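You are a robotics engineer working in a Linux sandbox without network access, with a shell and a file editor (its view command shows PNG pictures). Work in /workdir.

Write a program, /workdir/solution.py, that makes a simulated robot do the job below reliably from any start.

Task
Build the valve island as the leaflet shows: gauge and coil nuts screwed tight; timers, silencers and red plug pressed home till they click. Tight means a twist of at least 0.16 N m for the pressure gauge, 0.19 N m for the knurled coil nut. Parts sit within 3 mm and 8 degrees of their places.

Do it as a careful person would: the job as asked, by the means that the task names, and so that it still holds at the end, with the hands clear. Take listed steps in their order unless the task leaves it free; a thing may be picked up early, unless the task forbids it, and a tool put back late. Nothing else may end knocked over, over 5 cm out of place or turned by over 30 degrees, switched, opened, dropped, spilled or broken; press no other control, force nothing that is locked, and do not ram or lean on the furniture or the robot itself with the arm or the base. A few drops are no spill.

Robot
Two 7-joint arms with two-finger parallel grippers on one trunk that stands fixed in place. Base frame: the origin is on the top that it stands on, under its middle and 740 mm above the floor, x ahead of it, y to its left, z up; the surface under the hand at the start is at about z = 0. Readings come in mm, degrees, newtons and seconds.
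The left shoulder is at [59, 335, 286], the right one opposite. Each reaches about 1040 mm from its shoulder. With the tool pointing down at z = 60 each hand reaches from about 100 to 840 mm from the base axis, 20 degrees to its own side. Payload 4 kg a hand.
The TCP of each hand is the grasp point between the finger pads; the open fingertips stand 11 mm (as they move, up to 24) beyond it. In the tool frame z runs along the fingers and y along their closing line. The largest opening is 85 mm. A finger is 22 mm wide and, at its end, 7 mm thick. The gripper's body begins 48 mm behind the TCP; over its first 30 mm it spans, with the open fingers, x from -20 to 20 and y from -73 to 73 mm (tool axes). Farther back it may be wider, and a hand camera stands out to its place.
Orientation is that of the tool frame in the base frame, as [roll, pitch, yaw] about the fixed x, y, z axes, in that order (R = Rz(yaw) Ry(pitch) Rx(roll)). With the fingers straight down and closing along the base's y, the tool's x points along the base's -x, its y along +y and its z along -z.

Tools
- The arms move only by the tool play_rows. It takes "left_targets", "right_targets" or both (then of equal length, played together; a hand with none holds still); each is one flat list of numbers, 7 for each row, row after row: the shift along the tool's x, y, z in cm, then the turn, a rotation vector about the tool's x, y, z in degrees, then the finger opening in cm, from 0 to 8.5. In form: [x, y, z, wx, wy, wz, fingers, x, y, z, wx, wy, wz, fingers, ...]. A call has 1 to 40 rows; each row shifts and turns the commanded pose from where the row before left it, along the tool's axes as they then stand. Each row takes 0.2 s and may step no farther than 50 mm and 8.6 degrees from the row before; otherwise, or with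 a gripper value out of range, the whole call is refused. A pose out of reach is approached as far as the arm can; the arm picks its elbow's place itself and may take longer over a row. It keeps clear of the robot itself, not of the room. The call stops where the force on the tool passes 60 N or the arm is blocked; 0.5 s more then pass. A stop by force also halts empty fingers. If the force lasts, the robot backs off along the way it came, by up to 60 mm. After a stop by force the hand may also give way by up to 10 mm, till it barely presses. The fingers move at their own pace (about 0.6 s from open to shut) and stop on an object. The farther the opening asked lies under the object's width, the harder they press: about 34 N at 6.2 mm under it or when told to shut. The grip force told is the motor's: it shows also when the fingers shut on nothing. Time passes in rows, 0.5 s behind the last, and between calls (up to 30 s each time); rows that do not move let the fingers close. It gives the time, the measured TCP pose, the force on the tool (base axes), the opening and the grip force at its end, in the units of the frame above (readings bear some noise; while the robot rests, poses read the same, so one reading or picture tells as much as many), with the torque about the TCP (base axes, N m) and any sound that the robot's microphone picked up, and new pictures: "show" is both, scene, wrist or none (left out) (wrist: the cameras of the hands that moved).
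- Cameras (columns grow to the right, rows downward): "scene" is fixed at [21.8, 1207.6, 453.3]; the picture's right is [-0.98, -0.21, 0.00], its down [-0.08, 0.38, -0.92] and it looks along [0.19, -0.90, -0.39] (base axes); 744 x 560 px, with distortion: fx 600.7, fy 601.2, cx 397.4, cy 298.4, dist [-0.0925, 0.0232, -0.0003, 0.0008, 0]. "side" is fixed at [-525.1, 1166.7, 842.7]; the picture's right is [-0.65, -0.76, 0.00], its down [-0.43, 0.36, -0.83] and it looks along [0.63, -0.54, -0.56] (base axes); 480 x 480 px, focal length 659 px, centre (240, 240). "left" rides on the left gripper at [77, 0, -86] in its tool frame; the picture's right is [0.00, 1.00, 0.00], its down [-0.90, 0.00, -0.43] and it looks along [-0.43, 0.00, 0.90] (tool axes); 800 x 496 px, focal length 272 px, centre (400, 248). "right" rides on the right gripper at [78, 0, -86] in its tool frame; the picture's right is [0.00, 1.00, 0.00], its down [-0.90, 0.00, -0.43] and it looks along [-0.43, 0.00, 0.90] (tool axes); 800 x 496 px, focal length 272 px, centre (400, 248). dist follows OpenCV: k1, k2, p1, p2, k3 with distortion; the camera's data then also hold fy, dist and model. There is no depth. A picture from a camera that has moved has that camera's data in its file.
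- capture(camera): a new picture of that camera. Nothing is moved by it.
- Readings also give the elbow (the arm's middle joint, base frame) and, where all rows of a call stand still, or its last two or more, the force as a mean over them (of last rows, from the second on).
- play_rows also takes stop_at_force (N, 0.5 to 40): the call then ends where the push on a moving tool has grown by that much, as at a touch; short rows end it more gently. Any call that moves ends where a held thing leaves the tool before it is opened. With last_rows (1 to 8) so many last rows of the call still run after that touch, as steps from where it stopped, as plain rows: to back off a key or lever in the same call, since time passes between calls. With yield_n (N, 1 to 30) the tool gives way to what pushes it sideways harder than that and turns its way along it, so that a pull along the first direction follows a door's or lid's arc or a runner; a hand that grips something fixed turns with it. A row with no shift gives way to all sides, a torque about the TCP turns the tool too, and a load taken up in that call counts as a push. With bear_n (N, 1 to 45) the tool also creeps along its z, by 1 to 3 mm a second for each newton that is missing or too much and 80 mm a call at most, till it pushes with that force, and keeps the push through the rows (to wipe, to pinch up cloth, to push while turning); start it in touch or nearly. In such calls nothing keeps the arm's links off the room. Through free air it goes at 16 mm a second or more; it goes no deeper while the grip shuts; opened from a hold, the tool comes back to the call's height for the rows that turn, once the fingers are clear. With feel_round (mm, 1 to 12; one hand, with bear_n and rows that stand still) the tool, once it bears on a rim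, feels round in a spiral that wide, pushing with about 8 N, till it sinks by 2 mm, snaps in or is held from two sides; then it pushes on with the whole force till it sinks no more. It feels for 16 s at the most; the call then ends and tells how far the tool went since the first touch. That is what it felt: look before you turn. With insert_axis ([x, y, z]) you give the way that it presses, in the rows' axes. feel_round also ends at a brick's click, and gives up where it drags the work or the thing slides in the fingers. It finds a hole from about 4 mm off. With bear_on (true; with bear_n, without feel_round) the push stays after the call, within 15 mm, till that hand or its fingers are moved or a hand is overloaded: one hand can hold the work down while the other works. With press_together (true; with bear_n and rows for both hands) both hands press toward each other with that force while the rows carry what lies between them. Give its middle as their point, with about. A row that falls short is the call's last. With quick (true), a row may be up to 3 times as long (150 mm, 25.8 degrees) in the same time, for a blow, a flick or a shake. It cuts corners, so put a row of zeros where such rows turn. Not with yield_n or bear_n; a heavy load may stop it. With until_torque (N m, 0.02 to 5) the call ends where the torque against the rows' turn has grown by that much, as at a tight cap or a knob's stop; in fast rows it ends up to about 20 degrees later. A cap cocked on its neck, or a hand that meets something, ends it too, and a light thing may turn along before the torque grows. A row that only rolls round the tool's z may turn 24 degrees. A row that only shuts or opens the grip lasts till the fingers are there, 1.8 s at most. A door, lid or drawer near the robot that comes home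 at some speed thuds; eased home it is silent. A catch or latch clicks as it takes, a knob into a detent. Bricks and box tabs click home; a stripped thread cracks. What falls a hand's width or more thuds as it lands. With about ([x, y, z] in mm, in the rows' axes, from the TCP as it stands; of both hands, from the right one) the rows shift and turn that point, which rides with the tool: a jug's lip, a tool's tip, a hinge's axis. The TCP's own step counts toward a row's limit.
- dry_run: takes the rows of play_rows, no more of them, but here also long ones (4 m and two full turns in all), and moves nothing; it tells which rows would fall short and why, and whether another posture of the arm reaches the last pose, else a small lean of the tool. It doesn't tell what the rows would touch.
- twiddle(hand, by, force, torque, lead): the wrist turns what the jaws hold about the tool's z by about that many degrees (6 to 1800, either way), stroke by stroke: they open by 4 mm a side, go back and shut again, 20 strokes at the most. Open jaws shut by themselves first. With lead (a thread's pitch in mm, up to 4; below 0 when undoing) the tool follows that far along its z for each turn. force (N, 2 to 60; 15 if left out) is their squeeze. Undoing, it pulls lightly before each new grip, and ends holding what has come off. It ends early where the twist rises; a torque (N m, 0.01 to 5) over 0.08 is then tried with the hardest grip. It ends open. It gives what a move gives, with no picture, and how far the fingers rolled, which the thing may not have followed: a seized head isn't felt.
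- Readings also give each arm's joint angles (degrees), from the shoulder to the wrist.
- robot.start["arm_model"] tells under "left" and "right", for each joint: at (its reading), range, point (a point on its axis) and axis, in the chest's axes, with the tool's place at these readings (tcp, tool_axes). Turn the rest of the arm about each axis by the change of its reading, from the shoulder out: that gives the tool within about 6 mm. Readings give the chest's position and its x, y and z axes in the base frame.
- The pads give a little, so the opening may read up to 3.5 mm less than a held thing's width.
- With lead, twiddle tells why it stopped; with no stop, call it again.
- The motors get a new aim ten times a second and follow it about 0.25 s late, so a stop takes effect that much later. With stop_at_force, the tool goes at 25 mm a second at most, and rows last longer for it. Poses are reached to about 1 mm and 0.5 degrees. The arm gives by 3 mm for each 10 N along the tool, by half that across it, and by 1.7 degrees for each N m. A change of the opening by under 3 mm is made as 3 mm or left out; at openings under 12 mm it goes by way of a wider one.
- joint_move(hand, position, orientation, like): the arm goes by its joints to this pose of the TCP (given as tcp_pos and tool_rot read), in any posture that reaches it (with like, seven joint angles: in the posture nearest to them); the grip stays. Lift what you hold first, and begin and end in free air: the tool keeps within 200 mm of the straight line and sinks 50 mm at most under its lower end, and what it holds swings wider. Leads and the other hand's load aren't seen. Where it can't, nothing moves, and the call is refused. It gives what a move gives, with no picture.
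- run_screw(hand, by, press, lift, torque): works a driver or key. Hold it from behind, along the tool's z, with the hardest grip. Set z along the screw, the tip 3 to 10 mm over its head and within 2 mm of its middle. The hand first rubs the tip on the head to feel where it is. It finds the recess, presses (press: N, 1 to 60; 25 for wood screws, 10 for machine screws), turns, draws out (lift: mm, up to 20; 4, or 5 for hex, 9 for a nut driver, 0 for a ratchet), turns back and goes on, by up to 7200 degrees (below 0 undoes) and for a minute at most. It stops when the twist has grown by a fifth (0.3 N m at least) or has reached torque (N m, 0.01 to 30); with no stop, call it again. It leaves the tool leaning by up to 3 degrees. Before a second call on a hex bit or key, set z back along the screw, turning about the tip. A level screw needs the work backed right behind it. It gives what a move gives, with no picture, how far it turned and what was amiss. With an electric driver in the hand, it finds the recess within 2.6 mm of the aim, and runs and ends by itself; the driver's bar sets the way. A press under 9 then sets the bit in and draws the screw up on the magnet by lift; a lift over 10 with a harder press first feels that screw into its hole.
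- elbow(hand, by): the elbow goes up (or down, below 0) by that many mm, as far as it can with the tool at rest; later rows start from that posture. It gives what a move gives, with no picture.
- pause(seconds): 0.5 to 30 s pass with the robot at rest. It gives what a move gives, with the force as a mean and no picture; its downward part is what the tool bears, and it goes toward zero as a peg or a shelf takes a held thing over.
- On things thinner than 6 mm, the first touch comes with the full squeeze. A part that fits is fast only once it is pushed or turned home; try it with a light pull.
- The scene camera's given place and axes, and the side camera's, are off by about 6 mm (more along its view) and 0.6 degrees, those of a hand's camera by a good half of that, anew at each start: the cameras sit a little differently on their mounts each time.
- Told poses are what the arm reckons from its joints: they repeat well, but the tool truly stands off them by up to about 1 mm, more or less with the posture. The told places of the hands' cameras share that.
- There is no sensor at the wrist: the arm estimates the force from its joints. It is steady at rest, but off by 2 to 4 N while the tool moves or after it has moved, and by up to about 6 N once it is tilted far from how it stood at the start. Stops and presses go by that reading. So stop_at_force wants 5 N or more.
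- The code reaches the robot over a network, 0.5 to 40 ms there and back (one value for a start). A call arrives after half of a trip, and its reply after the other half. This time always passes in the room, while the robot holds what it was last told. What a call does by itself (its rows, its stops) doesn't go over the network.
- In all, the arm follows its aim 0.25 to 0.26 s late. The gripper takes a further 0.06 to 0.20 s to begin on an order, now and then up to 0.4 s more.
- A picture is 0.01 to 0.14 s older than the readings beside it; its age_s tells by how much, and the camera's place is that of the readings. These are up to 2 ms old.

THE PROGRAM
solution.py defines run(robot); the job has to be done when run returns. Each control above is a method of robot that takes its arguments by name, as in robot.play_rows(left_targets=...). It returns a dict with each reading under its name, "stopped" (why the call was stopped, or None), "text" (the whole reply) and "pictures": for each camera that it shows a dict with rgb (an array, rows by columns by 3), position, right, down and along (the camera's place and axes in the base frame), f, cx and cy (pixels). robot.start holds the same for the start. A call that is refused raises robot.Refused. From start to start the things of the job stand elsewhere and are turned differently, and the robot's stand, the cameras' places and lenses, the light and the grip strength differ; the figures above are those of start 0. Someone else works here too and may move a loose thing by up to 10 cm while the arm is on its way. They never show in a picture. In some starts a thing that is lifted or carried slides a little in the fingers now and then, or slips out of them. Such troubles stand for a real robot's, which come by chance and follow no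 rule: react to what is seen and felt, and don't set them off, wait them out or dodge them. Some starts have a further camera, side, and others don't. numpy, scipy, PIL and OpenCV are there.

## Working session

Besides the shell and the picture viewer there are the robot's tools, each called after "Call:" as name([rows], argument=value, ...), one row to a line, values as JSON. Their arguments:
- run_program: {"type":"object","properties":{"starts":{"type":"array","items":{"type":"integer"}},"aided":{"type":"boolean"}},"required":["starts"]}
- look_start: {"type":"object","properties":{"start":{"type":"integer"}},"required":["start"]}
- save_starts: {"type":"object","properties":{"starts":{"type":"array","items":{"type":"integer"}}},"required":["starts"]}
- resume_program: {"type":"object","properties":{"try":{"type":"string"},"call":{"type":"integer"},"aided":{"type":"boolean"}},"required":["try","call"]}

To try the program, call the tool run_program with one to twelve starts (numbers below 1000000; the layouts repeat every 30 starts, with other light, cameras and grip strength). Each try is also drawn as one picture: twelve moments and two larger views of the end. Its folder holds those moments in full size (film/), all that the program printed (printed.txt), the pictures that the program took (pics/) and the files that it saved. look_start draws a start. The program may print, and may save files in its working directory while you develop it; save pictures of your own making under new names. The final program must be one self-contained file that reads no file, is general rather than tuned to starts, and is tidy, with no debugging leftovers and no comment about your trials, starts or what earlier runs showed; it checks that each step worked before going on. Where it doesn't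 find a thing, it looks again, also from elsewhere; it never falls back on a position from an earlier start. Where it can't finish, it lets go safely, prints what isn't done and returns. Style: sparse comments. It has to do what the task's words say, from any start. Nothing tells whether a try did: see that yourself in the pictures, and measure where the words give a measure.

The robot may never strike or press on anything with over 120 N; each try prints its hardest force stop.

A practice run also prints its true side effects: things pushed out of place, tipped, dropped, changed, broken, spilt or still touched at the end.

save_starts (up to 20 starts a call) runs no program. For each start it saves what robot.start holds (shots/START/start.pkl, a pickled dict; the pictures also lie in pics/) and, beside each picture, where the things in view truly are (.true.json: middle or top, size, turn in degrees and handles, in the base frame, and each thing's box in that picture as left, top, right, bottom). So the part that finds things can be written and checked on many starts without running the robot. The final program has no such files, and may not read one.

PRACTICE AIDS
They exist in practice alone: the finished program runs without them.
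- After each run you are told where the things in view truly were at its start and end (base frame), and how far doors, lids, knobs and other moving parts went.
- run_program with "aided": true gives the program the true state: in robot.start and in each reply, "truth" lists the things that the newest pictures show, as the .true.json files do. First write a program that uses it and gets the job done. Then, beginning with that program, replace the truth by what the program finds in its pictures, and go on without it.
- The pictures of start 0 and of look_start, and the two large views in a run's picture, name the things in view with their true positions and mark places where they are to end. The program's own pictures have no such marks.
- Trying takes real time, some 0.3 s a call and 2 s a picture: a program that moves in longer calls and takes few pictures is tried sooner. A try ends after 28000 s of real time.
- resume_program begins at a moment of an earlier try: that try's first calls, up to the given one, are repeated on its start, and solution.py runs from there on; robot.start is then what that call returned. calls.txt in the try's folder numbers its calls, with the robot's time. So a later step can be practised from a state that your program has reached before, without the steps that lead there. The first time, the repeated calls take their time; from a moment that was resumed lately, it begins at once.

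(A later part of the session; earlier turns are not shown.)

Call:
run_program(starts=[1,13,7,27,2,3,5,9,10,11,15,16], aided=true)

```text
start 1: the program ran to its end; ended at 1033 s after 480 calls; force stops 0; side effects: none; picture: runs/023_start1/film.png
truly, at the start (base frame, mm): black solenoid coil middle [109.0, 98.0, 18.0], turned 115.0 degrees; black solenoid coil middle [438.0, 30.0, 18.0], turned 177.0 degrees; black solenoid coil middle [449.0, 136.0, 18.0], turned -104.0 degrees; bronze silencer middle [176.0, 344.0, 8.0], turned -68.0 degrees; bronze silencer middle [148.0, 216.0, 8.0], turned 5.0 degrees; red blanking plug middle [336.0, 220.0, 7.0], turned -124.0 degrees; pressure gauge middle [281.0, 447.0, 20.0], turned 179.0 degrees; knurled coil nut middle [178.0, -87.0, 7.0], turned 107.0 degrees; yellow cycle timer middle [368.0, 150.0, 15.0], turned 57.0 degrees; knurled coil nut middle [325.0, 74.0, 7.0], turned 92.0 degrees; yellow cycle timer middle [212.0, 77.0, 15.0], turned -4.0 degrees; knurled coil nut middle [267.0, 30.0, 7.0], turned 166.0 degrees; yellow cycle timer middle [409.0, 296.0, 15.0], turned -26.0 degrees; brass thumb nut middle [392.0, -100.0, 7.0], turned 180.0 degrees; brass anvil middle [331.0, -115.0, 8.0], turned -90.0 degrees; blue riser middle [270.0, -132.0, 32.0], turned -90.0 degrees
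truly, at the end (base frame, mm): black solenoid coil middle [286.0, 215.0, 50.0], turned -91.0 degrees; black solenoid coil middle [286.0, 271.0, 50.0], turned -92.0 degrees; black solenoid coil middle [286.0, 159.0, 50.0], turned -90.0 degrees; bronze silencer middle [217.0, 142.0, 46.0], turned -58.0 degrees; bronze silencer middle [217.0, 288.0, 46.0], turned -142.0 degrees; red blanking plug middle [217.0, 245.0, 37.0], turned -155.0 degrees; pressure gauge middle [217.0, 195.0, 45.0], turned -149.0 degrees; knurled coil nut middle [302.0, 215.0, 75.0], turned -178.0 degrees; yellow cycle timer middle [270.0, 159.0, 67.0], turned 89.0 degrees; knurled coil nut middle [302.0, 271.0, 75.0], turned 109.0 degrees; yellow cycle timer middle [270.0, 271.0, 67.0], turned -91.0 degrees; knurled coil nut middle [302.0, 159.0, 75.0], turned -134.0 degrees; yellow cycle timer middle [270.0, 215.0, 67.0], turned -90.0 degrees; small green gauge cup middle [392.0, -546.0, 38.0], turned -90.0 degrees; clamp sleeve middle [314.0, -580.0, 30.0], turned -90.0 degrees; clamp sleeve middle [314.0, -635.0, 30.0], turned -90.0 degrees
Trying again: the coil nut didn't stay on its seat.
Trying again: the right hand didn't get to its place.

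start 13: the program ran to its end; ended at 1030 s after 436 calls; force stops 0; side effects: none; picture: runs/023_start13/film.png
truly, at the start (base frame, mm): black solenoid coil middle [393.0, 192.0, 18.0], turned 11.0 degrees; black solenoid coil middle [241.0, -12.0, 18.0], turned -147.0 degrees; black solenoid coil middle [408.0, 390.0, 18.0], turned 28.0 degrees; bronze silencer middle [169.0, 340.0, 8.0], turned -41.0 degrees; bronze silencer middle [138.0, 302.0, 8.0], turned 86.0 degrees; red blanking plug middle [174.0, 94.0, 7.0], turned 175.0 degrees; pressure gauge middle [119.0, 119.0, 19.0], turned -48.0 degrees; knurled coil nut middle [84.0, 200.0, 7.0], turned 93.0 degrees; yellow cycle timer middle [288.0, 112.0, 15.0], turned 63.0 degrees; knurled coil nut middle [398.0, 111.0, 7.0], turned -55.0 degrees; yellow cycle timer middle [395.0, 5.0, 15.0], turned 67.0 degrees; knurled coil nut middle [287.0, 252.0, 7.0], turned 156.0 degrees; yellow cycle timer middle [57.0, 90.0, 15.0], turned -80.0 degrees; brass thumb nut middle [342.0, -100.0, 7.0], turned 180.0 degrees; leaflet middle [564.0, 215.0, 133.0], turned -90.0 degrees; brass anvil middle [281.0, -115.0, 8.0], turned -90.0 degrees
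truly, at the end (base frame, mm): black solenoid coil middle [237.0, 271.0, 50.0], turned -91.0 degrees; black solenoid coil middle [236.0, 159.0, 50.0], turned -90.0 degrees; black solenoid coil middle [236.0, 215.0, 50.0], turned -90.0 degrees; bronze silencer middle [167.0, 288.0, 46.0], turned 73.0 degrees; bronze silencer middle [167.0, 142.0, 46.0], turned -4.0 degrees; red blanking plug middle [167.0, 245.0, 37.0], turned -117.0 degrees; pressure gauge middle [167.0, 195.0, 45.0], turned 0.0 degrees; knurled coil nut middle [252.0, 271.0, 75.0], turned 37.0 degrees; yellow cycle timer middle [221.0, 271.0, 67.0], turned 90.0 degrees; knurled coil nut middle [252.0, 159.0, 75.0], turned 39.0 degrees; yellow cycle timer middle [220.0, 159.0, 67.0], turned 90.0 degrees; knurled coil nut middle [252.0, 215.0, 75.0], turned 163.0 degrees; yellow cycle timer middle [220.0, 215.0, 67.0], turned -91.0 degrees; small green gauge cup middle [342.0, -546.0, 38.0], turned -90.0 degrees; clamp sleeve middle [264.0, -580.0, 30.0], turned -90.0 degrees; leaflet middle [564.0, -390.0, 133.0], turned -90.0 degrees
Trying again: the silencer slipped out of the fingers.
Trying again: the coil isn't where it was seen.
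Trying again: the right hand didn't get to its place.

start 7: the program ran to its end; ended at 1048 s after 488 calls; force stops 0; side effects: none; picture: runs/023_start7/film.png
truly, at the start (base frame, mm): black solenoid coil middle [383.0, 604.0, 18.0], turned -27.0 degrees; black solenoid coil middle [197.0, 417.0, 18.0], turned -127.0 degrees; black solenoid coil middle [404.0, 437.0, 18.0], turned -105.0 degrees; bronze silencer middle [454.0, 577.0, 8.0], turned -129.0 degrees; bronze silencer middle [156.0, 788.0, 8.0], turned 24.0 degrees; red blanking plug middle [124.0, 602.0, 7.0], turned -121.0 degrees; pressure gauge middle [325.0, 691.0, 20.0], turned -1.0 degrees; knurled coil nut middle [161.0, 254.0, 7.0], turned 172.0 degrees; yellow cycle timer middle [298.0, 309.0, 15.0], turned 154.0 degrees; knurled coil nut middle [176.0, 596.0, 7.0], turned -68.0 degrees; yellow cycle timer middle [386.0, 506.0, 15.0], turned -162.0 degrees; knurled coil nut middle [23.0, 417.0, 7.0], turned -1.0 degrees; yellow cycle timer middle [301.0, 409.0, 15.0], turned 77.0 degrees; leaflet middle [594.0, 550.0, 133.0], turned -91.0 degrees; large red gauge cup middle [392.0, 116.0, 38.0], turned -90.0 degrees; grey console deck middle [393.0, -40.0, 5.0], turned -90.0 degrees
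truly, at the end (base frame, mm): black solenoid coil middle [286.0, 621.0, 50.0], turned -90.0 degrees; black solenoid coil middle [286.0, 509.0, 50.0], turned -90.0 degrees; black solenoid coil middle [287.0, 565.0, 50.0], turned -90.0 degrees; bronze silencer middle [217.0, 492.0, 46.0], turned -1.0 degrees; bronze silencer middle [217.0, 638.0, 46.0], turned 134.0 degrees; red blanking plug middle [217.0, 595.0, 37.0], turned 142.0 degrees; pressure gauge middle [217.0, 545.0, 45.0], turned -3.0 degrees; knurled coil nut middle [302.0, 509.0, 75.0], turned 88.0 degrees; yellow cycle timer middle [270.0, 509.0, 67.0], turned 90.0 degrees; knurled coil nut middle [302.0, 565.0, 75.0], turned -138.0 degrees; yellow cycle timer middle [270.0, 621.0, 67.0], turned -90.0 degrees; knurled coil nut middle [302.0, 621.0, 75.0], turned -22.0 degrees; yellow cycle timer middle [271.0, 565.0, 67.0], turned -90.0 degrees; leaflet middle [453.0, -725.0, 133.0], turned -90.0 degrees; clamp sleeve middle [314.0, -285.0, 30.0], turned -90.0 degrees
Trying again: the coil slipped out of the fingers.
Trying again: the coil isn't where it was seen.
Trying again: the coil was hemmed in, and has been pushed aside.
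Trying again: the coil was hemmed in, and has been pushed aside.
Trying again: the coil was hemmed in, and has been pushed aside.
Trying again: the silencer slipped out of the fingers.

start 27: the program ran to its end; ended at 918 s after 430 calls; force stops 0; side effects: none; picture: runs/023_start27/film.png
truly, at the start (base frame, mm): black solenoid coil middle [299.0, 658.0, 18.0], turned 54.0 degrees; black solenoid coil middle [96.0, 445.0, 18.0], turned 43.0 degrees; black solenoid coil middle [-39.0, 397.0, 18.0], turned -46.0 degrees; bronze silencer middle [309.0, 554.0, 8.0], turned 36.0 degrees; bronze silencer middle [28.0, 736.0, 8.0], turned -71.0 degrees; red blanking plug middle [117.0, 776.0, 7.0], turned -15.0 degrees; pressure gauge middle [41.0, 600.0, 19.0], turned -92.0 degrees; knurled coil nut middle [187.0, 354.0, 7.0], turned -109.0 degrees; yellow cycle timer middle [350.0, 466.0, 15.0], turned -180.0 degrees; knurled coil nut middle [260.0, 349.0, 7.0], turned -52.0 degrees; yellow cycle timer middle [319.0, 342.0, 15.0], turned -35.0 degrees; knurled coil nut middle [191.0, 288.0, 7.0], turned 148.0 degrees; yellow cycle timer middle [369.0, 636.0, 15.0], turned 95.0 degrees; leaflet middle [514.0, 565.0, 133.0], turned -90.0 degrees; leaflet middle [514.0, -40.0, 133.0], turned -90.0 degrees; large red gauge cup middle [292.0, 116.0, 38.0], turned -90.0 degrees
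truly, at the end (base frame, mm): black solenoid coil middle [186.0, 621.0, 50.0], turned -90.0 degrees; black solenoid coil middle [186.0, 509.0, 50.0], turned -90.0 degrees; black solenoid coil middle [186.0, 565.0, 50.0], turned -91.0 degrees; bronze silencer middle [117.0, 492.0, 46.0], turned 166.0 degrees; bronze silencer middle [117.0, 638.0, 46.0], turned 148.0 degrees; red blanking plug middle [117.0, 595.0, 37.0], turned 170.0 degrees; pressure gauge middle [117.0, 545.0, 45.0], turned -38.0 degrees; knurled coil nut middle [202.0, 509.0, 75.0], turned -89.0 degrees; yellow cycle timer middle [170.0, 566.0, 67.0], turned -90.0 degrees; knurled coil nut middle [202.0, 621.0, 75.0], turned 73.0 degrees; yellow cycle timer middle [170.0, 509.0, 67.0], turned -90.0 degrees; knurled coil nut middle [202.0, 565.0, 75.0], turned -129.0 degrees; yellow cycle timer middle [170.0, 621.0, 67.0], turned 90.0 degrees; leaflet middle [353.0, -725.0, 133.0], turned -90.0 degrees

start 2: the program ran to its end; ended at 971 s after 437 calls; force stops 0; side effects: none; picture: runs/023_start2/film.png
truly, at the start (base frame, mm): black solenoid coil middle [264.0, 320.0, 18.0], turned -18.0 degrees; black solenoid coil middle [424.0, 329.0, 18.0], turned 3.0 degrees; black solenoid coil middle [401.0, 621.0, 18.0], turned 132.0 degrees; bronze silencer middle [336.0, 785.0, 8.0], turned 168.0 degrees; bronze silencer middle [412.0, 447.0, 8.0], turned 33.0 degrees; red blanking plug middle [478.0, 635.0, 7.0], turned 121.0 degrees; pressure gauge middle [143.0, 611.0, 19.0], turned 119.0 degrees; knurled coil nut middle [392.0, 410.0, 7.0], turned 102.0 degrees; yellow cycle timer middle [187.0, 689.0, 15.0], turned 18.0 degrees; knurled coil nut middle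 [294.0, 403.0, 7.0], turned -110.0 degrees; yellow cycle timer middle [385.0, 541.0, 15.0], turned 175.0 degrees; knurled coil nut middle [114.0, 504.0, 7.0], turned -122.0 degrees; yellow cycle timer middle [218.0, 396.0, 15.0], turned -40.0 degrees; large red gauge cup middle [392.0, 116.0, 38.0], turned -90.0 degrees; grey console deck middle [393.0, -40.0, 5.0], turned -90.0 degrees; leaflet middle [614.0, -40.0, 133.0], turned -90.0 degrees
truly, at the end (base frame, mm): black solenoid coil middle [286.0, 565.0, 50.0], turned -89.0 degrees; black solenoid coil middle [287.0, 509.0, 50.0], turned -91.0 degrees; black solenoid coil middle [287.0, 621.0, 50.0], turned -91.0 degrees; bronze silencer middle [217.0, 492.0, 46.0], turned -45.0 degrees; bronze silencer middle [217.0, 638.0, 46.0], turned -166.0 degrees; red blanking plug middle [217.0, 595.0, 37.0], turned 133.0 degrees; pressure gauge middle [217.0, 545.0, 45.0], turned -145.0 degrees; knurled coil nut middle [302.0, 509.0, 75.0], turned -147.0 degrees; yellow cycle timer middle [271.0, 509.0, 67.0], turned -90.0 degrees; knurled coil nut middle [302.0, 565.0, 75.0], turned -148.0 degrees; yellow cycle timer middle [271.0, 621.0, 67.0], turned -90.0 degrees; knurled coil nut middle [302.0, 621.0, 75.0], turned -180.0 degrees; yellow cycle timer middle [270.0, 565.0, 67.0], turned -90.0 degrees; leaflet middle [453.0, -725.0, 133.0], turned -90.0 degrees; clamp sleeve middle [314.0, -285.0, 30.0], turned -90.0 degrees
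Trying again: the coil slipped out of the fingers.

start 3: the program ran to its end; ended at 954 s after 420 calls; force stops 0; side effects: none; picture: runs/023_start3/film.png
truly, at the start (base frame, mm): black solenoid coil middle [466.0, -42.0, 18.0], turned -154.0 degrees; black solenoid coil middle [363.0, 265.0, 18.0], turned 125.0 degrees; black solenoid coil middle [348.0, 45.0, 18.0], turned 145.0 degrees; bronze silencer middle [376.0, 184.0, 8.0], turned -143.0 degrees; bronze silencer middle [400.0, 139.0, 8.0], turned -100.0 degrees; red blanking plug middle [328.0, 377.0, 7.0], turned -18.0 degrees; pressure gauge middle [172.0, 241.0, 19.0], turned -76.0 degrees; knurled coil nut middle [334.0, -26.0, 7.0], turned -90.0 degrees; yellow cycle timer middle [94.0, 187.0, 15.0], turned -49.0 degrees; knurled coil nut middle [178.0, 50.0, 7.0], turned 50.0 degrees; yellow cycle timer middle [260.0, 300.0, 15.0], turned -160.0 degrees; knurled coil nut middle [351.0, -107.0, 7.0], turned -89.0 degrees; yellow cycle timer middle [94.0, 82.0, 15.0], turned 75.0 degrees; leaflet middle [614.0, 165.0, 133.0], turned -90.0 degrees; brass thumb nut middle [392.0, -150.0, 7.0], turned 180.0 degrees; brass anvil middle [331.0, -165.0, 8.0], turned -90.0 degrees
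truly, at the end (base frame, mm): black solenoid coil middle [286.0, 165.0, 50.0], turned -90.0 degrees; black solenoid coil middle [286.0, 109.0, 50.0], turned -91.0 degrees; black solenoid coil middle [286.0, 221.0, 50.0], turned -89.0 degrees; bronze silencer middle [217.0, 238.0, 46.0], turned -163.0 degrees; bronze silencer middle [217.0, 92.0, 46.0], turned -60.0 degrees; red blanking plug middle [217.0, 195.0, 37.0], turned -169.0 degrees; pressure gauge middle [217.0, 145.0, 45.0], turned -27.0 degrees; knurled coil nut middle [302.0, 165.0, 75.0], turned -144.0 degrees; yellow cycle timer middle [270.0, 221.0, 67.0], turned -90.0 degrees; knurled coil nut middle [302.0, 221.0, 75.0], turned 114.0 degrees; yellow cycle timer middle [270.0, 165.0, 67.0], turned -90.0 degrees; knurled coil nut middle [302.0, 109.0, 75.0], turned -159.0 degrees; yellow cycle timer middle [270.0, 109.0, 67.0], turned -91.0 degrees; small green gauge cup middle [392.0, -596.0, 38.0], turned -90.0 degrees; clamp sleeve middle [314.0, -630.0, 30.0], turned -90.0 degrees; grey console deck middle [393.0, -440.0, 5.0], turned -90.0 degrees

start 5: the program ran to its end; ended at 884 s after 410 calls; force stops 0; side effects: none; picture: runs/023_start5/film.png
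truly, at the start (base frame, mm): black solenoid coil middle [121.0, 231.0, 18.0], turned -69.0 degrees; black solenoid coil middle [256.0, -37.0, 18.0], turned 131.0 degrees; black solenoid coil middle [394.0, 265.0, 18.0], turned 81.0 degrees; bronze silencer middle [344.0, 139.0, 8.0], turned -113.0 degrees; bronze silencer middle [135.0, 385.0, 8.0], turned 30.0 degrees; red blanking plug middle [150.0, 157.0, 7.0], turned -179.0 degrees; pressure gauge middle [156.0, 318.0, 19.0], turned 11.0 degrees; knurled coil nut middle [166.0, -20.0, 7.0], turned 145.0 degrees; yellow cycle timer middle [127.0, 101.0, 15.0], turned -124.0 degrees; knurled coil nut middle [346.0, 38.0, 7.0], turned -173.0 degrees; yellow cycle timer middle [459.0, 92.0, 15.0], turned -125.0 degrees; knurled coil nut middle [408.0, 167.0, 7.0], turned 32.0 degrees; yellow cycle timer middle [413.0, -40.0, 15.0], turned 11.0 degrees; leaflet middle [605.0, 183.0, 133.0], turned -90.0 degrees; brass thumb nut middle [392.0, -150.0, 7.0], turned 180.0 degrees; brass anvil middle [331.0, -165.0, 8.0], turned -90.0 degrees
truly, at the end (base frame, mm): black solenoid coil middle [286.0, 165.0, 50.0], turned -91.0 degrees; black solenoid coil middle [286.0, 221.0, 50.0], turned -91.0 degrees; black solenoid coil middle [286.0, 109.0, 50.0], turned -90.0 degrees; bronze silencer middle [217.0, 238.0, 46.0], turned -138.0 degrees; bronze silencer middle [217.0, 92.0, 46.0], turned -137.0 degrees; red blanking plug middle [217.0, 195.0, 37.0], turned -171.0 degrees; pressure gauge middle [217.0, 145.0, 45.0], turned 44.0 degrees; knurled coil nut middle [302.0, 109.0, 75.0], turned 74.0 degrees; yellow cycle timer middle [270.0, 109.0, 67.0], turned -90.0 degrees; knurled coil nut middle [302.0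, 165.0, 75.0], turned 126.0 degrees; yellow cycle timer middle [270.0, 165.0, 67.0], turned -90.0 degrees; knurled coil nut middle [302.0, 221.0, 75.0], turned -39.0 degrees; yellow cycle timer middle [270.0, 221.0, 67.0], turned 90.0 degrees; small green gauge cup middle [392.0, -596.0, 38.0], turned -90.0 degrees; clamp sleeve middle [314.0, -630.0, 30.0], turned -90.0 degrees; grey console deck middle [393.0, -440.0, 5.0], turned -90.0 degrees

start 9: the program ran to its end; ended at 836 s after 406 calls; force stops 0; side effects: none; picture: runs/023_start9/film.png
truly, at the start (base frame, mm): black solenoid coil middle [302.0, 435.0, 18.0], turned 140.0 degrees; black solenoid coil middle [130.0, 713.0, 18.0], turned 153.0 degrees; black solenoid coil middle [445.0, 516.0, 18.0], turned -5.0 degrees; bronze silencer middle [487.0, 635.0, 8.0], turned 112.0 degrees; bronze silencer middle [346.0, 628.0, 8.0], turned -54.0 degrees; red blanking plug middle [453.0, 759.0, 7.0], turned 4.0 degrees; pressure gauge middle [222.0, 792.0, 19.0], turned 32.0 degrees; knurled coil nut middle [227.0, 323.0, 7.0], turned -14.0 degrees; yellow cycle timer middle [165.0, 439.0, 15.0], turned 26.0 degrees; knurled coil nut middle [389.0, 473.0, 7.0], turned -117.0 degrees; yellow cycle timer middle [117.0, 602.0, 15.0], turned -29.0 degrees; knurled coil nut middle [382.0, 315.0, 7.0], turned 43.0 degrees; yellow cycle timer middle [254.0, 261.0, 15.0], turned -98.0 degrees; large red gauge cup middle [392.0, 116.0, 38.0], turned -90.0 degrees; grey console deck middle [393.0, -40.0, 5.0], turned -90.0 degrees; leaflet middle [614.0, 565.0, 133.0], turned -90.0 degrees
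truly, at the end (base frame, mm): black solenoid coil middle [286.0, 565.0, 50.0], turned -90.0 degrees; black solenoid coil middle [286.0, 509.0, 50.0], turned -90.0 degrees; black solenoid coil middle [287.0, 621.0, 50.0], turned -89.0 degrees; bronze silencer middle [487.0, 635.0, 8.0], turned 112.0 degrees; bronze silencer middle [346.0, 628.0, 8.0], turned -54.0 degrees; red blanking plug middle [453.0, 759.0, 7.0], turned 4.0 degrees; pressure gauge middle [217.0, 545.0, 45.0], turned 37.0 degrees; knurled coil nut middle [302.0, 621.0, 75.0], turned -14.0 degrees; yellow cycle timer middle [165.0, 439.0, 15.0], turned 26.0 degrees; knurled coil nut middle [302.0, 565.0, 75.0], turned -173.0 degrees; yellow cycle timer middle [122.0, 599.0, 15.0], turned -31.0 degrees; knurled coil nut middle [302.0, 509.0, 75.0], turned 42.0 degrees; yellow cycle timer middle [254.0, 261.0, 15.0], turned -98.0 degrees; blue riser middle [215.0, 218.0, 32.0], turned -90.0 degrees; leaflet middle [453.0, -725.0, 133.0], turned -90.0 degrees; blue riser middle [270.0, 218.0, 32.0], turned -90.0 degrees
Trying again: the left hand didn't get to its place.
Trying again: the left hand didn't get to its place.
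Trying again: the left hand didn't get to its place.
Trying again: the left hand didn't get to its place.
Trying again: the left hand didn't get to its place.
Trying again: the left hand didn't get to its place.
Trying again: the left hand didn't get to its place.
Trying again: the left hand didn't get to its place.
Not done: 3 of 3, timer.
Not done: 2 of 2, silencer.
Not done: 1 of 1, red plug.

start 10: the program did not end by itself; ended at 85 s after 31 calls; force stops 0; side effects: none; picture: runs/023_start10/film.png
truly, at the start (base frame, mm): black solenoid coil middle [403.0, 621.0, 18.0], turned -4.0 degrees; black solenoid coil middle [466.0, 586.0, 18.0], turned -20.0 degrees; black solenoid coil middle [456.0, 498.0, 18.0], turned 3.0 degrees; bronze silencer middle [235.0, 779.0, 8.0], turned 1.0 degrees; bronze silencer middle [153.0, 595.0, 8.0], turned 72.0 degrees; red blanking plug middle [446.0, 715.0, 7.0], turned -40.0 degrees; pressure gauge middle [164.0, 746.0, 19.0], turned -178.0 degrees; knurled coil nut middle [93.0, 427.0, 7.0], turned -62.0 degrees; yellow cycle timer middle [290.0, 394.0, 15.0], turned 9.0 degrees; knurled coil nut middle [288.0, 325.0, 7.0], turned -155.0 degrees; yellow cycle timer middle [384.0, 484.0, 15.0], turned 163.0 degrees; knurled coil nut middle [372.0, 374.0, 7.0], turned 77.0 degrees; yellow cycle timer middle [153.0, 665.0, 15.0], turned 106.0 degrees; large red gauge cup middle [392.0, 116.0, 38.0], turned -90.0 degrees; blue riser middle [270.0, 160.0, 32.0], turned -90.0 degrees; datum ball middle [392.0, 188.0, 22.0], turned 180.0 degrees
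truly, at the end (base frame, mm): black solenoid coil middle [403.0, 621.0, 18.0], turned -4.0 degrees; black solenoid coil middle [466.0, 586.0, 18.0], turned -20.0 degrees; black solenoid coil middle [456.0, 498.0, 18.0], turned 3.0 degrees; bronze silencer middle [235.0, 779.0, 8.0], turned 1.0 degrees; bronze silencer middle [153.0, 595.0, 8.0], turned 72.0 degrees; red blanking plug middle [446.0, 715.0, 7.0], turned -40.0 degrees; pressure gauge middle [83.0, 782.0, 19.0], turned -50.0 degrees; knurled coil nut middle [93.0, 427.0, 7.0], turned -62.0 degrees; yellow cycle timer middle [290.0, 394.0, 15.0], turned 9.0 degrees; knurled coil nut middle [288.0, 325.0, 7.0], turned -155.0 degrees; yellow cycle timer middle [384.0, 484.0, 15.0], turned 163.0 degrees; knurled coil nut middle [372.0, 374.0, 7.0], turned 77.0 degrees; yellow cycle timer middle [153.0, 665.0, 15.0], turned 106.0 degrees; blue riser middle [215.0, 218.0, 32.0], turned -90.0 degrees; blue riser middle [270.0, 218.0, 32.0], turned -90.0 degrees; brass anvil middle [331.0, 235.0, 8.0], turned -90.0 degrees
Trying again: the pressure gauge isn't where it was seen.

start 11: the program ran to its end; ended at 816 s after 386 calls; force stops 0; side effects: none; picture: runs/023_start11/film.png
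truly, at the start (base frame, mm): black solenoid coil middle [437.0, 696.0, 18.0], turned 13.0 degrees; black solenoid coil middle [172.0, 375.0, 18.0], turned -52.0 degrees; black solenoid coil middle [336.0, 373.0, 18.0], turned -105.0 degrees; bronze silencer middle [143.0, 685.0, 8.0], turned 87.0 degrees; bronze silencer middle [426.0, 807.0, 8.0], turned 31.0 degrees; red blanking plug middle [175.0, 627.0, 7.0], turned 36.0 degrees; pressure gauge middle [317.0, 796.0, 19.0], turned -165.0 degrees; knurled coil nut middle [463.0, 422.0, 7.0], turned 56.0 degrees; yellow cycle timer middle [142.0, 550.0, 15.0], turned 73.0 degrees; knurled coil nut middle [248.0, 325.0, 7.0], turned 96.0 degrees; yellow cycle timer middle [372.0, 486.0, 15.0], turned 51.0 degrees; knurled coil nut middle [361.0, 554.0, 7.0], turned 135.0 degrees; yellow cycle timer middle [278.0, 275.0, 15.0], turned 41.0 degrees; large red gauge cup middle [392.0, 116.0, 38.0], turned -90.0 degrees; blue riser middle [270.0, 160.0, 32.0], turned -90.0 degrees; datum ball middle [392.0, 188.0, 22.0], turned 180.0 degrees
truly, at the end (base frame, mm): black solenoid coil middle [287.0, 621.0, 50.0], turned -90.0 degrees; black solenoid coil middle [286.0, 565.0, 50.0], turned -89.0 degrees; black solenoid coil middle [286.0, 508.0, 50.0], turned -90.0 degrees; bronze silencer middle [217.0, 638.0, 46.0], turned 137.0 degrees; bronze silencer middle [217.0, 492.0, 46.0], turned -47.0 degrees; red blanking plug middle [217.0, 595.0, 37.0], turned 154.0 degrees; pressure gauge middle [217.0, 545.0, 45.0], turned -176.0 degrees; knurled coil nut middle [302.0, 621.0, 75.0], turned 17.0 degrees; yellow cycle timer middle [271.0, 621.0, 67.0], turned 90.0 degrees; knurled coil nut middle [302.0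, 565.0, 75.0], turned 148.0 degrees; yellow cycle timer middle [270.0, 509.0, 67.0], turned 90.0 degrees; knurled coil nut middle [302.0, 509.0, 75.0], turned 138.0 degrees; yellow cycle timer middle [270.0, 565.0, 67.0], turned 90.0 degrees; leaflet middle [453.0, -725.0, 133.0], turned -90.0 degrees; clamp sleeve middle [314.0, -285.0, 30.0], turned -90.0 degrees

start 15: the program ran to its end; ended at 1124 s after 538 calls; force stops 0; side effects: none; picture: runs/023_start15/film.png
truly, at the start (base frame, mm): black solenoid coil middle [378.0, 560.0, 18.0], turned 5.0 degrees; black solenoid coil middle [336.0, 381.0, 18.0], turned 95.0 degrees; black solenoid coil middle [415.0, 685.0, 18.0], turned -2.0 degrees; bronze silencer middle [251.0, 658.0, 8.0], turned 168.0 degrees; bronze silencer middle [315.0, 585.0, 8.0], turned -128.0 degrees; red blanking plug middle [329.0, 742.0, 7.0], turned 145.0 degrees; pressure gauge middle [108.0, 740.0, 19.0], turned -116.0 degrees; knurled coil nut middle [131.0, 549.0, 7.0], turned 168.0 degrees; yellow cycle timer middle [266.0, 369.0, 15.0], turned -82.0 degrees; knurled coil nut middle [400.0, 327.0, 7.0], turned 148.0 degrees; yellow cycle timer middle [290.0, 453.0, 15.0], turned -105.0 degrees; knurled coil nut middle [169.0, 284.0, 7.0], turned 97.0 degrees; yellow cycle timer middle [311.0, 293.0, 15.0], turned -141.0 degrees; leaflet middle [564.0, 515.0, 133.0], turned -90.0 degrees; large red gauge cup middle [342.0, 66.0, 38.0], turned -90.0 degrees; leaflet middle [564.0, -90.0, 133.0], turned -90.0 degrees
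truly, at the end (base frame, mm): black solenoid coil middle [237.0, 571.0, 50.0], turned -90.0 degrees; black solenoid coil middle [236.0, 515.0, 50.0], turned -90.0 degrees; black solenoid coil middle [237.0, 459.0, 50.0], turned -90.0 degrees; bronze silencer middle [167.0, 442.0, 46.0], turned -53.0 degrees; bronze silencer middle [167.0, 588.0, 46.0], turned 131.0 degrees; red blanking plug middle [167.0, 545.0, 37.0], turned -24.0 degrees; pressure gauge middle [167.0, 495.0, 45.0], turned 38.0 degrees; knurled coil nut middle [252.0, 515.0, 75.0], turned 51.0 degrees; yellow cycle timer middle [221.0, 459.0, 67.0], turned -90.0 degrees; knurled coil nut middle [252.0, 571.0, 75.0], turned 2.0 degrees; yellow cycle timer middle [220.0, 514.0, 67.0], turned 90.0 degrees; knurled coil nut middle [252.0, 459.0, 75.0], turned -167.0 degrees; yellow cycle timer middle [220.0, 571.0, 67.0], turned 90.0 degrees; clamp sleeve middle [264.0, -335.0, 30.0], turned -90.0 degrees; leaflet middle [403.0, -775.0, 133.0], turned -90.0 degrees; blue clamp finger middle [342.0, -329.0, 5.0], turned -90.0 degrees
Trying again: the coil slipped out of the fingers.
Trying again: the coil slipped out of the fingers.
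Trying again: the timer slipped out of the fingers.
Trying again: the timer doesn't look the same twice.

start 16: the program ran to its end; ended at 807 s after 384 calls; force stops 0; side effects: none; picture: runs/023_start16/film.png
truly, at the start (base frame, mm): black solenoid coil middle [388.0, 591.0, 18.0], turned -77.0 degrees; black solenoid coil middle [381.0, 336.0, 18.0], turned 57.0 degrees; black solenoid coil middle [354.0, 471.0, 18.0], turned -93.0 degrees; bronze silencer middle [176.0, 690.0, 8.0], turned 4.0 degrees; bronze silencer middle [344.0, 640.0, 8.0], turned 55.0 degrees; red blanking plug middle [266.0, 408.0, 7.0], turned -175.0 degrees; pressure gauge middle [97.0, 545.0, 19.0], turned 177.0 degrees; knurled coil nut middle [149.0, 568.0, 7.0], turned -68.0 degrees; yellow cycle timer middle [424.0, 536.0, 15.0], turned -150.0 degrees; knurled coil nut middle [164.0, 477.0, 7.0], turned -135.0 degrees; yellow cycle timer middle [144.0, 381.0, 15.0], turned 75.0 degrees; knurled coil nut middle [221.0, 312.0, 7.0], turned 116.0 degrees; yellow cycle timer middle [283.0, 366.0, 15.0], turned 66.0 degrees; large red gauge cup middle [392.0, 116.0, 38.0], turned -90.0 degrees; grey console deck middle [393.0, -40.0, 5.0], turned -90.0 degrees; leaflet middle [614.0, -40.0, 133.0], turned -90.0 degrees
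truly, at the end (base frame, mm): black solenoid coil middle [286.0, 564.0, 50.0], turned -90.0 degrees; black solenoid coil middle [286.0, 509.0, 50.0], turned -90.0 degrees; black solenoid coil middle [286.0, 620.0, 50.0], turned -90.0 degrees; bronze silencer middle [217.0, 638.0, 46.0], turned 140.0 degrees; bronze silencer middle [217.0, 492.0, 46.0], turned -47.0 degrees; red blanking plug middle [217.0, 595.0, 37.0], turned 153.0 degrees; pressure gauge middle [217.0, 545.0, 45.0], turned -149.0 degrees; knurled coil nut middle [302.0, 621.0, 75.0], turned -92.0 degrees; yellow cycle timer middle [270.0, 620.0, 67.0], turned -89.0 degrees; knurled coil nut middle [302.0, 509.0, 75.0], turned -170.0 degrees; yellow cycle timer middle [270.0, 564.0, 67.0], turned 90.0 degrees; knurled coil nut middle [302.0, 565.0, 75.0], turned 136.0 degrees; yellow cycle timer middle [270.0, 509.0, 67.0], turned 90.0 degrees; leaflet middle [453.0, -725.0, 133.0], turned -90.0 degrees; clamp sleeve middle [314.0, -285.0, 30.0], turned -90.0 degrees
Trying again: the coil nut isn't between the fingers.
```

```bash
cd /workdir; ls -la runs/023_start10; cat runs/023_start10/printed.txt; tail -5 runs/023_start10/calls.txt; tail -40 runs/023_start10/log.txt | cut -c1-260
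```

```text
total 9248
drwxr-xr-x  4 agent agent    4096 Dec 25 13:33 .
drwxr-xr-x 63 agent agent    4096 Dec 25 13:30 ..
-rw-r--r--  1 agent agent     576 Jan  1  1970 calls.txt
drwxr-xr-x  2 agent agent    4096 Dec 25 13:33 film
-rw-r--r--  1 agent agent 1207569 Jan  1  1970 film.png
-rw-r--r--  1 agent agent   25358 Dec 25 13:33 log.txt
drwxr-xr-x  2 agent agent    4096 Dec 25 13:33 pics
-rw-r--r--  1 agent agent      58 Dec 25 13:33 printed.txt
-rw-r--r--  1 agent agent   88891 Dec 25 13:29 solution.py
-rw-r--r--  1 agent agent     851 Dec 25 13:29 state0.pkl
-rw-r--r--  1 agent agent    1285 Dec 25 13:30 state15.pkl
-rw-r--r--  1 agent agent    3419 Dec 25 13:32 state21.pkl
-rw-r--r--  1 agent agent    3310 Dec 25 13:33 state25.pkl
-rw-r--r--  1 agent agent  621568 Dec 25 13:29 view001.pkl
-rw-r--r--  1 agent agent  609280 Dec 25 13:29 view002.pkl
-rw-r--r--  1 agent agent  575052 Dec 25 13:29 view003.pkl
-rw-r--r--  1 agent agent  595838 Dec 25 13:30 view004.pkl
-rw-r--r--  1 agent agent  554772 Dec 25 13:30 view005.pkl
-rw-r--r--  1 agent agent  592480 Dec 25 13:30 view006.pkl
-rw-r--r--  1 agent agent  591226 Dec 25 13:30 view007.pkl
-rw-r--r--  1 agent agent  573201 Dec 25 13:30 view008.pkl
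-rw-r--r--  1 agent agent  545278 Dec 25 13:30 view009.pkl
-rw-r--r--  1 agent agent  547579 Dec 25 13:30 view010.pkl
-rw-r--r--  1 agent agent  558307 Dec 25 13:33 view011.pkl
-rw-r--r--  1 agent agent  585784 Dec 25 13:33 view012.pkl
-rw-r--r--  1 agent agent  561269 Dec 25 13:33 view013.pkl
-rw-r--r--  1 agent agent  553332 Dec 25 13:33 view014.pkl
Trying again: the pressure gauge isn't where it was seen.
27 80.5 s capture
28 82.7 s play_rows
29 82.7 s capture
30 85.1 s play_rows
31 85.1 s capture
      judged silencer <[240.5, 304.3, 8.1] z[1.0, -0.02, 0.0] x[-0.0, 0.0, 1.0]> 0.09 0.32
      judged silencer <[300.6, 299.2, 7.9] z[-1.0, 0.1, 0.0] x[0.0, 0.0, 1.0]> 0.10 0.34
      judged silencer <[298.4, 313.0, 8.6] z[-0.97, -0.24, -0.02] x[-0.02, -0.0, 1.0]> 0.12 0.37
      judged silencer <[294.4, 309.5, -2.0] z[-0.93, -0.13, 0.35] x[0.34, 0.08, 0.94]> 0.09 0.38
     found silencer [274.74,306.81,7.96] <[298.4, 312.4, 8.0] z[-0.97, -0.23, -0.0] x[-0.0, -0.0, 1.0]> 0.01 4
found silencer [236.8,778.55,7.82] <[212.4, 778.4, 7.8] z[1.0, 0.0, 0.0] x[-0.0, -0.0, 1.0]> 0.62
found silencer [153.89,595.21,7.84] <[146.3, 572.1, 7.7] z[0.31, 0.95, 0.0] x[-0.0, -0.0, 1.0]> 0.56
     places ('red', 7, 2.5, 15) [0.88]
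      judged red plug <[458.9, 702.8, 6.9] z[-0.76, 0.65, 0.0] x[0.0, -0.0, 1.0]> 0.65 0.90
      judged red plug <[424.2, 732.6, 6.8] z[0.76, -0.65, 0.0] x[-0.0, 0.0, 1.0]> 0.45 0.70
      judged red plug <[459.1, 703.1, 6.8] z[-0.78, 0.63, 0.0] x[0.0, -0.0, 1.0]> 0.63 0.90
      judged red plug <[451.5, 695.4, 6.6] z[-0.37, 0.93, -0.0] x[-0.0, 0.0, 1.0]> 0.25 0.73
     found red plug [446.78,713.06,6.93] <[458.9, 702.8, 6.9] z[-0.76, 0.65, 0.0] x[0.0, -0.0, 1.0]> 0.65 3
found red plug [446.78,713.06,6.5] <[458.9, 702.8, 6.5] z[-0.76, 0.65, 0.0] x[0.0, -0.0, 1.0]> 0.65
== checkpoint 21 fitted 0 cpu 33
pick left pressure gauge [165.99,745.33,18.33] cost 7.66 <[169.3, 745.6, 40.6] z[-0.25, -0.01, -0.97] x[0.97, -0.01, -0.25]> [66.0,42.0,104.0,19.0,43.0,51.0] None 40 10
   . 22 t75 l n1 [-3.4,791.9,125.3] e [0.4,-0.3,0.7] 0.0 F [1.9,0.5,-0.7] Tz 0.02 w 85.20 q [-112,42,-9,83,-9,69,139]
   . 23 t77 l n7 [169.6,745.7,95.2] e [0.3,0.1,-0.4] 0.2 F [0.7,0.4,-0.1] Tz -0.02 w 50.50 q [-54,36,19,102,3,48,68]
view 11 <[169.6, 745.7, 95.2] z[-0.25, -0.01, -0.97] x[0.97, -0.01, -0.25]> [0.03,0.22,-0.07] [0.9,0.18,0.38]
      judged pressure gauge <[166.1, 745.0, 0.1] z[-0.01, 0.01, 1.0] x[1.0, -0.01, 0.01]> 0.02 0.51
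      judged pressure gauge <[174.6, 736.9, 0.1] z[0.01, 0.01, 1.0] x[-0.0, -1.0, 0.01]> 0.02 0.59
      judged pressure gauge <[155.2, 747.4, 20.0] z[1.0, -0.04, 0.0] x[-0.0, 0.0, 1.0]> 0.02 0.22
      judged pressure gauge <[159.5, 732.0, 20.0] z[0.87, 0.48, 0.0] x[-0.0, -0.0, 1.0]> 0.01 0.22
      judged pressure gauge <[159.4, 747.9, 20.0] z[0.85, -0.52, 0.0] x[-0.0, 0.0, 1.0]> 0.02 0.17
      judged pressure gauge <[175.3, 738.6, 36.5] z[-0.0, -0.0, -1.0] x[-1.0, -0.0, 0.0]> 0.01 0.03
      judged pressure gauge <[155.5, 744.3, 3.8] z[0.75, -0.02, 0.66] x[-0.66, 0.02, 0.75]> 0.00 0.72
      judged pressure gauge <[163.9, 730.5, 3.8] z[0.65, 0.38, 0.66] x[-0.57, -0.34, 0.75]> 0.01 0.62
      judged pressure gauge <[159.9, 747.0, 3.8] z[0.63, -0.41, 0.66] x[-0.55, 0.36, 0.75]> 0.01 0.57
  rests 0:0.01 0:0.01 1:0.00 2:0.00 3:0.01
confirm pressure gauge [8.77,-8.24,0.0] 90.01 0.01
trouble 
!! Trying again: the pressure gauge isn't where it was seen.
   . 25 t78 l n2 [168.4,745.6,150.3] e [-0.9,0.0,-0.3] 0.1 F [0.0,-1.5,1.4] Tz -0.16 w 50.50 q [-53,31,20,99,4,57,68]
== checkpoint 25 fitted 0 cpu 34
   . 26 t80 l n5 [218.5,739.8,142.9] e [0.3,0.4,0.1] 0.2 F [-0.8,-0.9,1.5] Tz 0.02 w 50.50 q [-55,29,21,102,-13,51,51]
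view 12 <[218.5, 739.8, 142.9] z[-0.0, -0.0, -1.0] x[0.87, 0.5, -0.0]> [0.05,0.22,0.01] [0.75,0.84,0.39]
   . 28 t83 l n8 [170.6,717.5,142.4] e [1.0,0.0,-0.3] 0.6 F [-1.6,0.8,0.3] Tz -0.12 w 50.50 q [-48,27,37,110,-22,49,6]
view 13 <[170.6, 717.5, 142.4] z[0.01, 0.01, -1.0] x[0.0, 1.0, 0.01]> [-0.1,0.19,0.02] [0.06,0.7,0.43]
   . 30 t85 l n9 [239.7,373.5,145.5] e [-1.1,-0.8,0.3] 0.6 F [-0.3,-1.6,-1.8] Tz -0.01 w 50.50 q [-9,6,27,141,-20,45,-38]
view 14 <[239.7, 373.5, 145.5] z[-0.01, -0.25, -0.97] x[-0.0, 0.97, -0.25]> [-0.1,0.18,-0.01] [0.17,1.09,0.2]
```

```bash
cd /workdir; grep -n '!!' runs/023_start9/log.txt | head -3; n=$(grep -n '!!' runs/023_start9/log.txt | head -1 | cut -d: -f1); sed -n "$((n-30)),$((n+45))p" runs/023_start9/log.txt | grep -v judged | cut -c1-300
```

```text
887:!! Trying again: the left hand didn't get to its place.
894:!! Trying again: the left hand didn't get to its place.
901:!! Trying again: the left hand didn't get to its place.
   . 336 t736 l n14 [302.0,620.9,96.4] e [-1.0,-0.2,1.2] 98.1 F [-0.6,8.2,0.0] Tz -0.09 w 24.80 q [-88,95,-118,116,82,118,175]
stroke 46.15 False -185.35 [-0.09, -0.03, -0.09] 41.30 
   . 337 t738 l n4 [301.6,621.2,96.8] e [-1.4,0.1,0.6] 2.0 F [0.0,1.2,-0.2] Tz 0.02 w 35.60 q [-95,78,-100,116,76,94,141]
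   . 338 t740 l n14 [301.7,621.0,96.4] e [-1.3,-0.1,1.2] 98.4 F [-0.8,2.7,-1.0] Tz -0.04 w 24.10 q [-88,95,-118,116,82,117,176]
stroke 46.15 False -231.51 [-0.11, 0.24, -0.04] 41.50 
   . 339 t742 l n4 [302.4,618.9,95.9] e [-0.6,-2.2,-0.3] 1.4 F [0.2,0.2,-0.4] Tz 0.08 w 35.30 q [-94,78,-100,116,76,94,141]
   . 340 t743 l n1 [302.8,621.1,96.7] e [-0.2,-0.0,0.5] 0.1 F [-0.4,0.0,0.0] Tz 0.09 w 35.30 q [-95,79,-101,115,75,95,143]
   . 341 t745 l n14 [302.4,620.8,96.4] e [-0.6,-0.3,1.2] 98.0 F [-1.0,3.4,0.3] Tz 0.02 w 24.80 q [-88,95,-118,115,82,118,176]
stroke 46.15 False -277.66 [-0.44, 0.18, 0.02] 41.50 
   . 342 t746 l n4 [302.8,619.4,96.7] e [-0.2,-1.7,0.5] 2.0 F [-0.1,0.2,-0.6] Tz -0.01 w 34.60 q [-95,78,-101,116,76,94,141]
   . 343 t747 l n1 [303.2,620.7,95.7] e [0.2,-0.4,-0.5] 0.5 F [-0.6,0.3,-1.2] Tz 0.09 w 34.60 q [-95,79,-101,115,75,95,144]
   . 344 t749 l n14 [302.8,620.7,95.6] e [-0.2,-0.4,0.4] 98.0 F [-0.6,6.9,-0.7] Tz 0.10 w 24.80 q [-88,95,-118,115,82,117,176]
stroke 46.15 False -323.82 [-0.22, 0.29, 0.1] 41.50 
   . 345 t751 l n4 [303.0,620.4,95.9] e [0.0,-0.7,-0.3] 2.0 F [0.3,1.3,-0.6] Tz -0.07 w 34.60 q [-95,78,-100,115,75,94,141]
   . 346 t753 l n14 [303.0,620.9,96.1] e [0.0,-0.2,0.9] 80.1 F [0.7,2.2,-0.2] Tz -0.15 w 24.40 q [-94,83,-105,115,77,100,162] STOP the torque grew by the amount asked;
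stroke 23.08 True -346.89 [-0.22, 0.05, -0.15] 41.80 
   . 347 t755 l n3 [302.4,621.9,96.1] e [-0.6,0.8,-0.1] 0.5 F [0.5,0.3,-0.8] Tz 0.00 w 35.30 q [-96,74,-96,115,73,88,145]
   . 348 t756 l n17 [303.3,621.2,95.6] e [0.3,0.1,-0.2] 116.2 F [0.9,2.4,-0.3] Tz -0.19 w 24.80 q [-96,74,-96,115,73,88,149] STOP the torque grew by the amount asked;
stroke 7.50 True -354.39 [-0.15, 0.13, -0.19] 41.90 
   . 349 t758 l n2 [303.2,621.0,96.6] e [0.2,-0.1,0.4] 0.3 F [-0.2,2.0,-0.5] Tz -0.02 w 34.60 q [-96,74,-95,115,73,88,145]
   . 350 t759 l n17 [303.0,621.0,96.7] e [-0.0,-0.1,0.9] 114.9 F [-0.2,1.7,1.0] Tz -0.13 w 24.80 q [-96,74,-96,115,73,89,150] STOP the torque grew by the amount asked;
stroke 7.50 True -361.89 [-0.21, 0.13, -0.13] 41.50 
   . 351 t760 l n1 [303.1,621.0,96.6] e [0.1,0.0,-0.1] 0.3 F [-0.4,1.4,0.6] Tz 0.00 w 34.60 q [-96,74,-96,115,73,89,150]
   . 352 t761 l n2 [303.4,620.9,151.7] e [0.4,-0.1,0.0] 0.3 F [-1.0,1.0,-0.1] Tz -0.15 w 34.60 q [-96,69,-101,111,66,92,153]
== checkpoint 352 fitted 7 cpu 46
pick left timer [117.38,602.64,15.3] cost 13.95 <[120.1, 607.4, 30.4] z[-0.13, -0.22, -0.97] x[0.46, 0.85, -0.26]> [74.0,37.0,123.0,6.0,35.0,7.0] None 27 10
   . 353 t763 l n1 [303.7,620.8,152.0] e [0.7,-0.2,0.3] 0.3 F [-0.8,0.7,-1.2] Tz 0.02 w 34.60 q [-96,43,-73,111,47,63,173]
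   . 354 t765 l n17 [258.0,625.8,132.1] e [137.9,18.4,46.7] 99.7 F [-0.8,2.3,0.4] Tz 0.06 w 37.60 q [-94,89,-119,114,73,117,175]
   . 355 t766 l n4 [303.9,620.9,152.3] e [0.2,0.1,0.3] 0.3 F [-2.9,0.7,-0.8] Tz -0.09 w 37.60 q [-94,75,-107,111,70,100,149]
trouble 
!! Trying again: the left hand didn't get to its place.
== checkpoint 355 fitted 7 cpu 46
pick left timer [165.6,438.73,15.28] cost 23.90 <[161.0, 448.0, 29.1] z[0.22, -0.45, -0.87] x[-0.39, 0.77, -0.5]> [83.0,39.0,142.0,-35.0,29.0,1.0] None 27 10
   . 356 t769 l n1 [304.1,620.6,152.9] e [0.4,-0.2,0.9] 0.5 F [0.1,1.5,-0.2] Tz 0.00 w 37.60 q [-95,41,-70,111,45,62,175]
   . 357 t771 l n15 [198.7,536.0,116.1] e [37.7,88.0,32.0] 36.8 F [0.6,2.6,0.7] Tz 0.19 w 37.60 q [-101,101,-130,126,59,117,175]
   . 358 t773 l n8 [304.9,620.7,153.0] e [0.8,0.1,0.1] 0.5 F [-0.7,0.8,1.5] Tz 0.17 w 37.60 q [-94,74,-106,111,69,99,150]
trouble 
!! Trying again: the left hand didn't get to its place.
== checkpoint 358 fitted 7 cpu 46
pick left timer [117.38,602.64,15.3] cost 47.96 <[114.1, 604.4, 30.4] z[0.22, -0.12, -0.97] x[-0.85, 0.47, -0.25]> [93.0,34.0,132.0,-31.0,25.0,-29.0] None 27 10
   . 359 t776 l n1 [305.0,620.8,153.2] e [0.9,0.2,0.3] 0.4 F [-0.6,-0.1,-0.6] Tz -0.10 w 37.60 q [-95,41,-71,111,46,62,175]
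   . 360 t778 l n6 [191.6,623.5,110.6] e [77.5,19.1,25.2] 18.5 F [0.7,1.6,1.7] Tz 0.22 w 37.60 q [-108,98,-126,121,72,117,175]
   . 361 t780 l n4 [304.7,620.9,152.5] e [-0.3,0.1,-0.7] 0.2 F [-0.2,1.1,-0.2] Tz -0.01 w 37.60 q [-94,74,-106,111,69,99,150]
trouble 
!! Trying again: the left hand didn't get to its place.
== checkpoint 361 fitted 7 cpu 47
pick left timer [117.38,602.64,15.3] cost 49.98 <[112.6, 605.2, 30.5] z[0.22, -0.12, -0.97] x[0.85, -0.47, 0.25]> [93.0,34.0,132.0,-31.0,25.0,151.0] None 27 10
   . 362 t783 l n1 [304.4,620.6,152.4] e [-0.6,-0.2,-0.8] 0.3 F [0.0,1.3,-1.4] Tz 0.06 w 37.60 q [-95,41,-71,111,46,62,175]
   . 363 t786 l n29 [275.5,624.2,141.1] e [162.9,19.0,55.6] 171.5 F [0.3,-0.1,-0.2] Tz 0.04 w 37.60 q [-93,90,-122,114,74,117,175]
   . 364 t787 l n4 [304.2,620.7,152.3] e [-0.2,0.1,-0.1] 0.4 F [-1.2,1.3,-0.6] Tz -0.03 w 37.60 q [-94,73,-106,111,69,98,150]
trouble 
!! Trying again: the left hand didn't get to its place.
== checkpoint 364 fitted 7 cpu 48
pick left timer [117.38,602.64,15.3] cost 50.47 <[122.3, 599.9, 30.4] z[-0.23, 0.13, -0.96] x[-0.84, 0.46, 0.27]> [60.0,33.0,140.0,65.0,17.0,-156.0] None 27 10
   . 365 t790 l n1 [304.5,620.8,151.8] e [0.1,0.2,-0.6] 0.1 F [0.3,1.3,-0.4] Tz 0.09 w 37.60 q [-94,41,-70,111,45,62,175]
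   . 366 t792 l n6 [122.4,600.0,84.5] e [0.1,0.1,-0.9] 0.2 F [1.4,1.1,0.2] Tz 0.00 w 37.60 q [-105,85,-109,136,72,114,175]
view 26 <[122.4, 600.0, 84.5] z[-0.23, 0.13, -0.96] x[-0.84, 0.46, 0.27]> [-0.03,-0.03,0.02] [-0.51,-0.47,0.16]
  rests 0:0.57 0:0.57 1:0.20 2:0.19 3:0.37
confirm timer [-0.87,0.18,-0.05] 0.53 0.57
   . 368 t793 l n1 [121.8,599.9,72.2] e [0.5,-0.2,-0.1] 0.1 F [0.7,1.3,0.0] Tz 0.14 w 37.60 q [-105,88,-108,137,74,115,175]
   . 369 t795 l n6 [120.7,600.4,44.5] e [-0.6,0.3,0.2] 0.1 F [-0.2,0.5,0.4] Tz 0.23 w 37.60 q [-106,92,-104,138,79,115,175]
   . 370 t796 l n2 [121.1,599.8,34.8] e [-0.2,-0.3,-0.5] 0.1 F [0.2,0.1,1.0] Tz 0.23 w 37.60 q [-106,92,-102,139,81,114,175]
   . 371 t797 l n1 [121.6,600.3,30.2] e [0.3,0.2,-0.1] 0.1 F [-0.1,0.4,1.3] Tz 0.24 w 37.60 q [-106,93,-101,139,82,114,175]
   . 372 t798 l n1 [121.6,600.3,30.0] e [0.3,0.2,-0.3] 0.1 F [-0.1,0.5,1.4] Tz 0.25 w 26.70 q [-106,93,-101,139,82,114,175]
```

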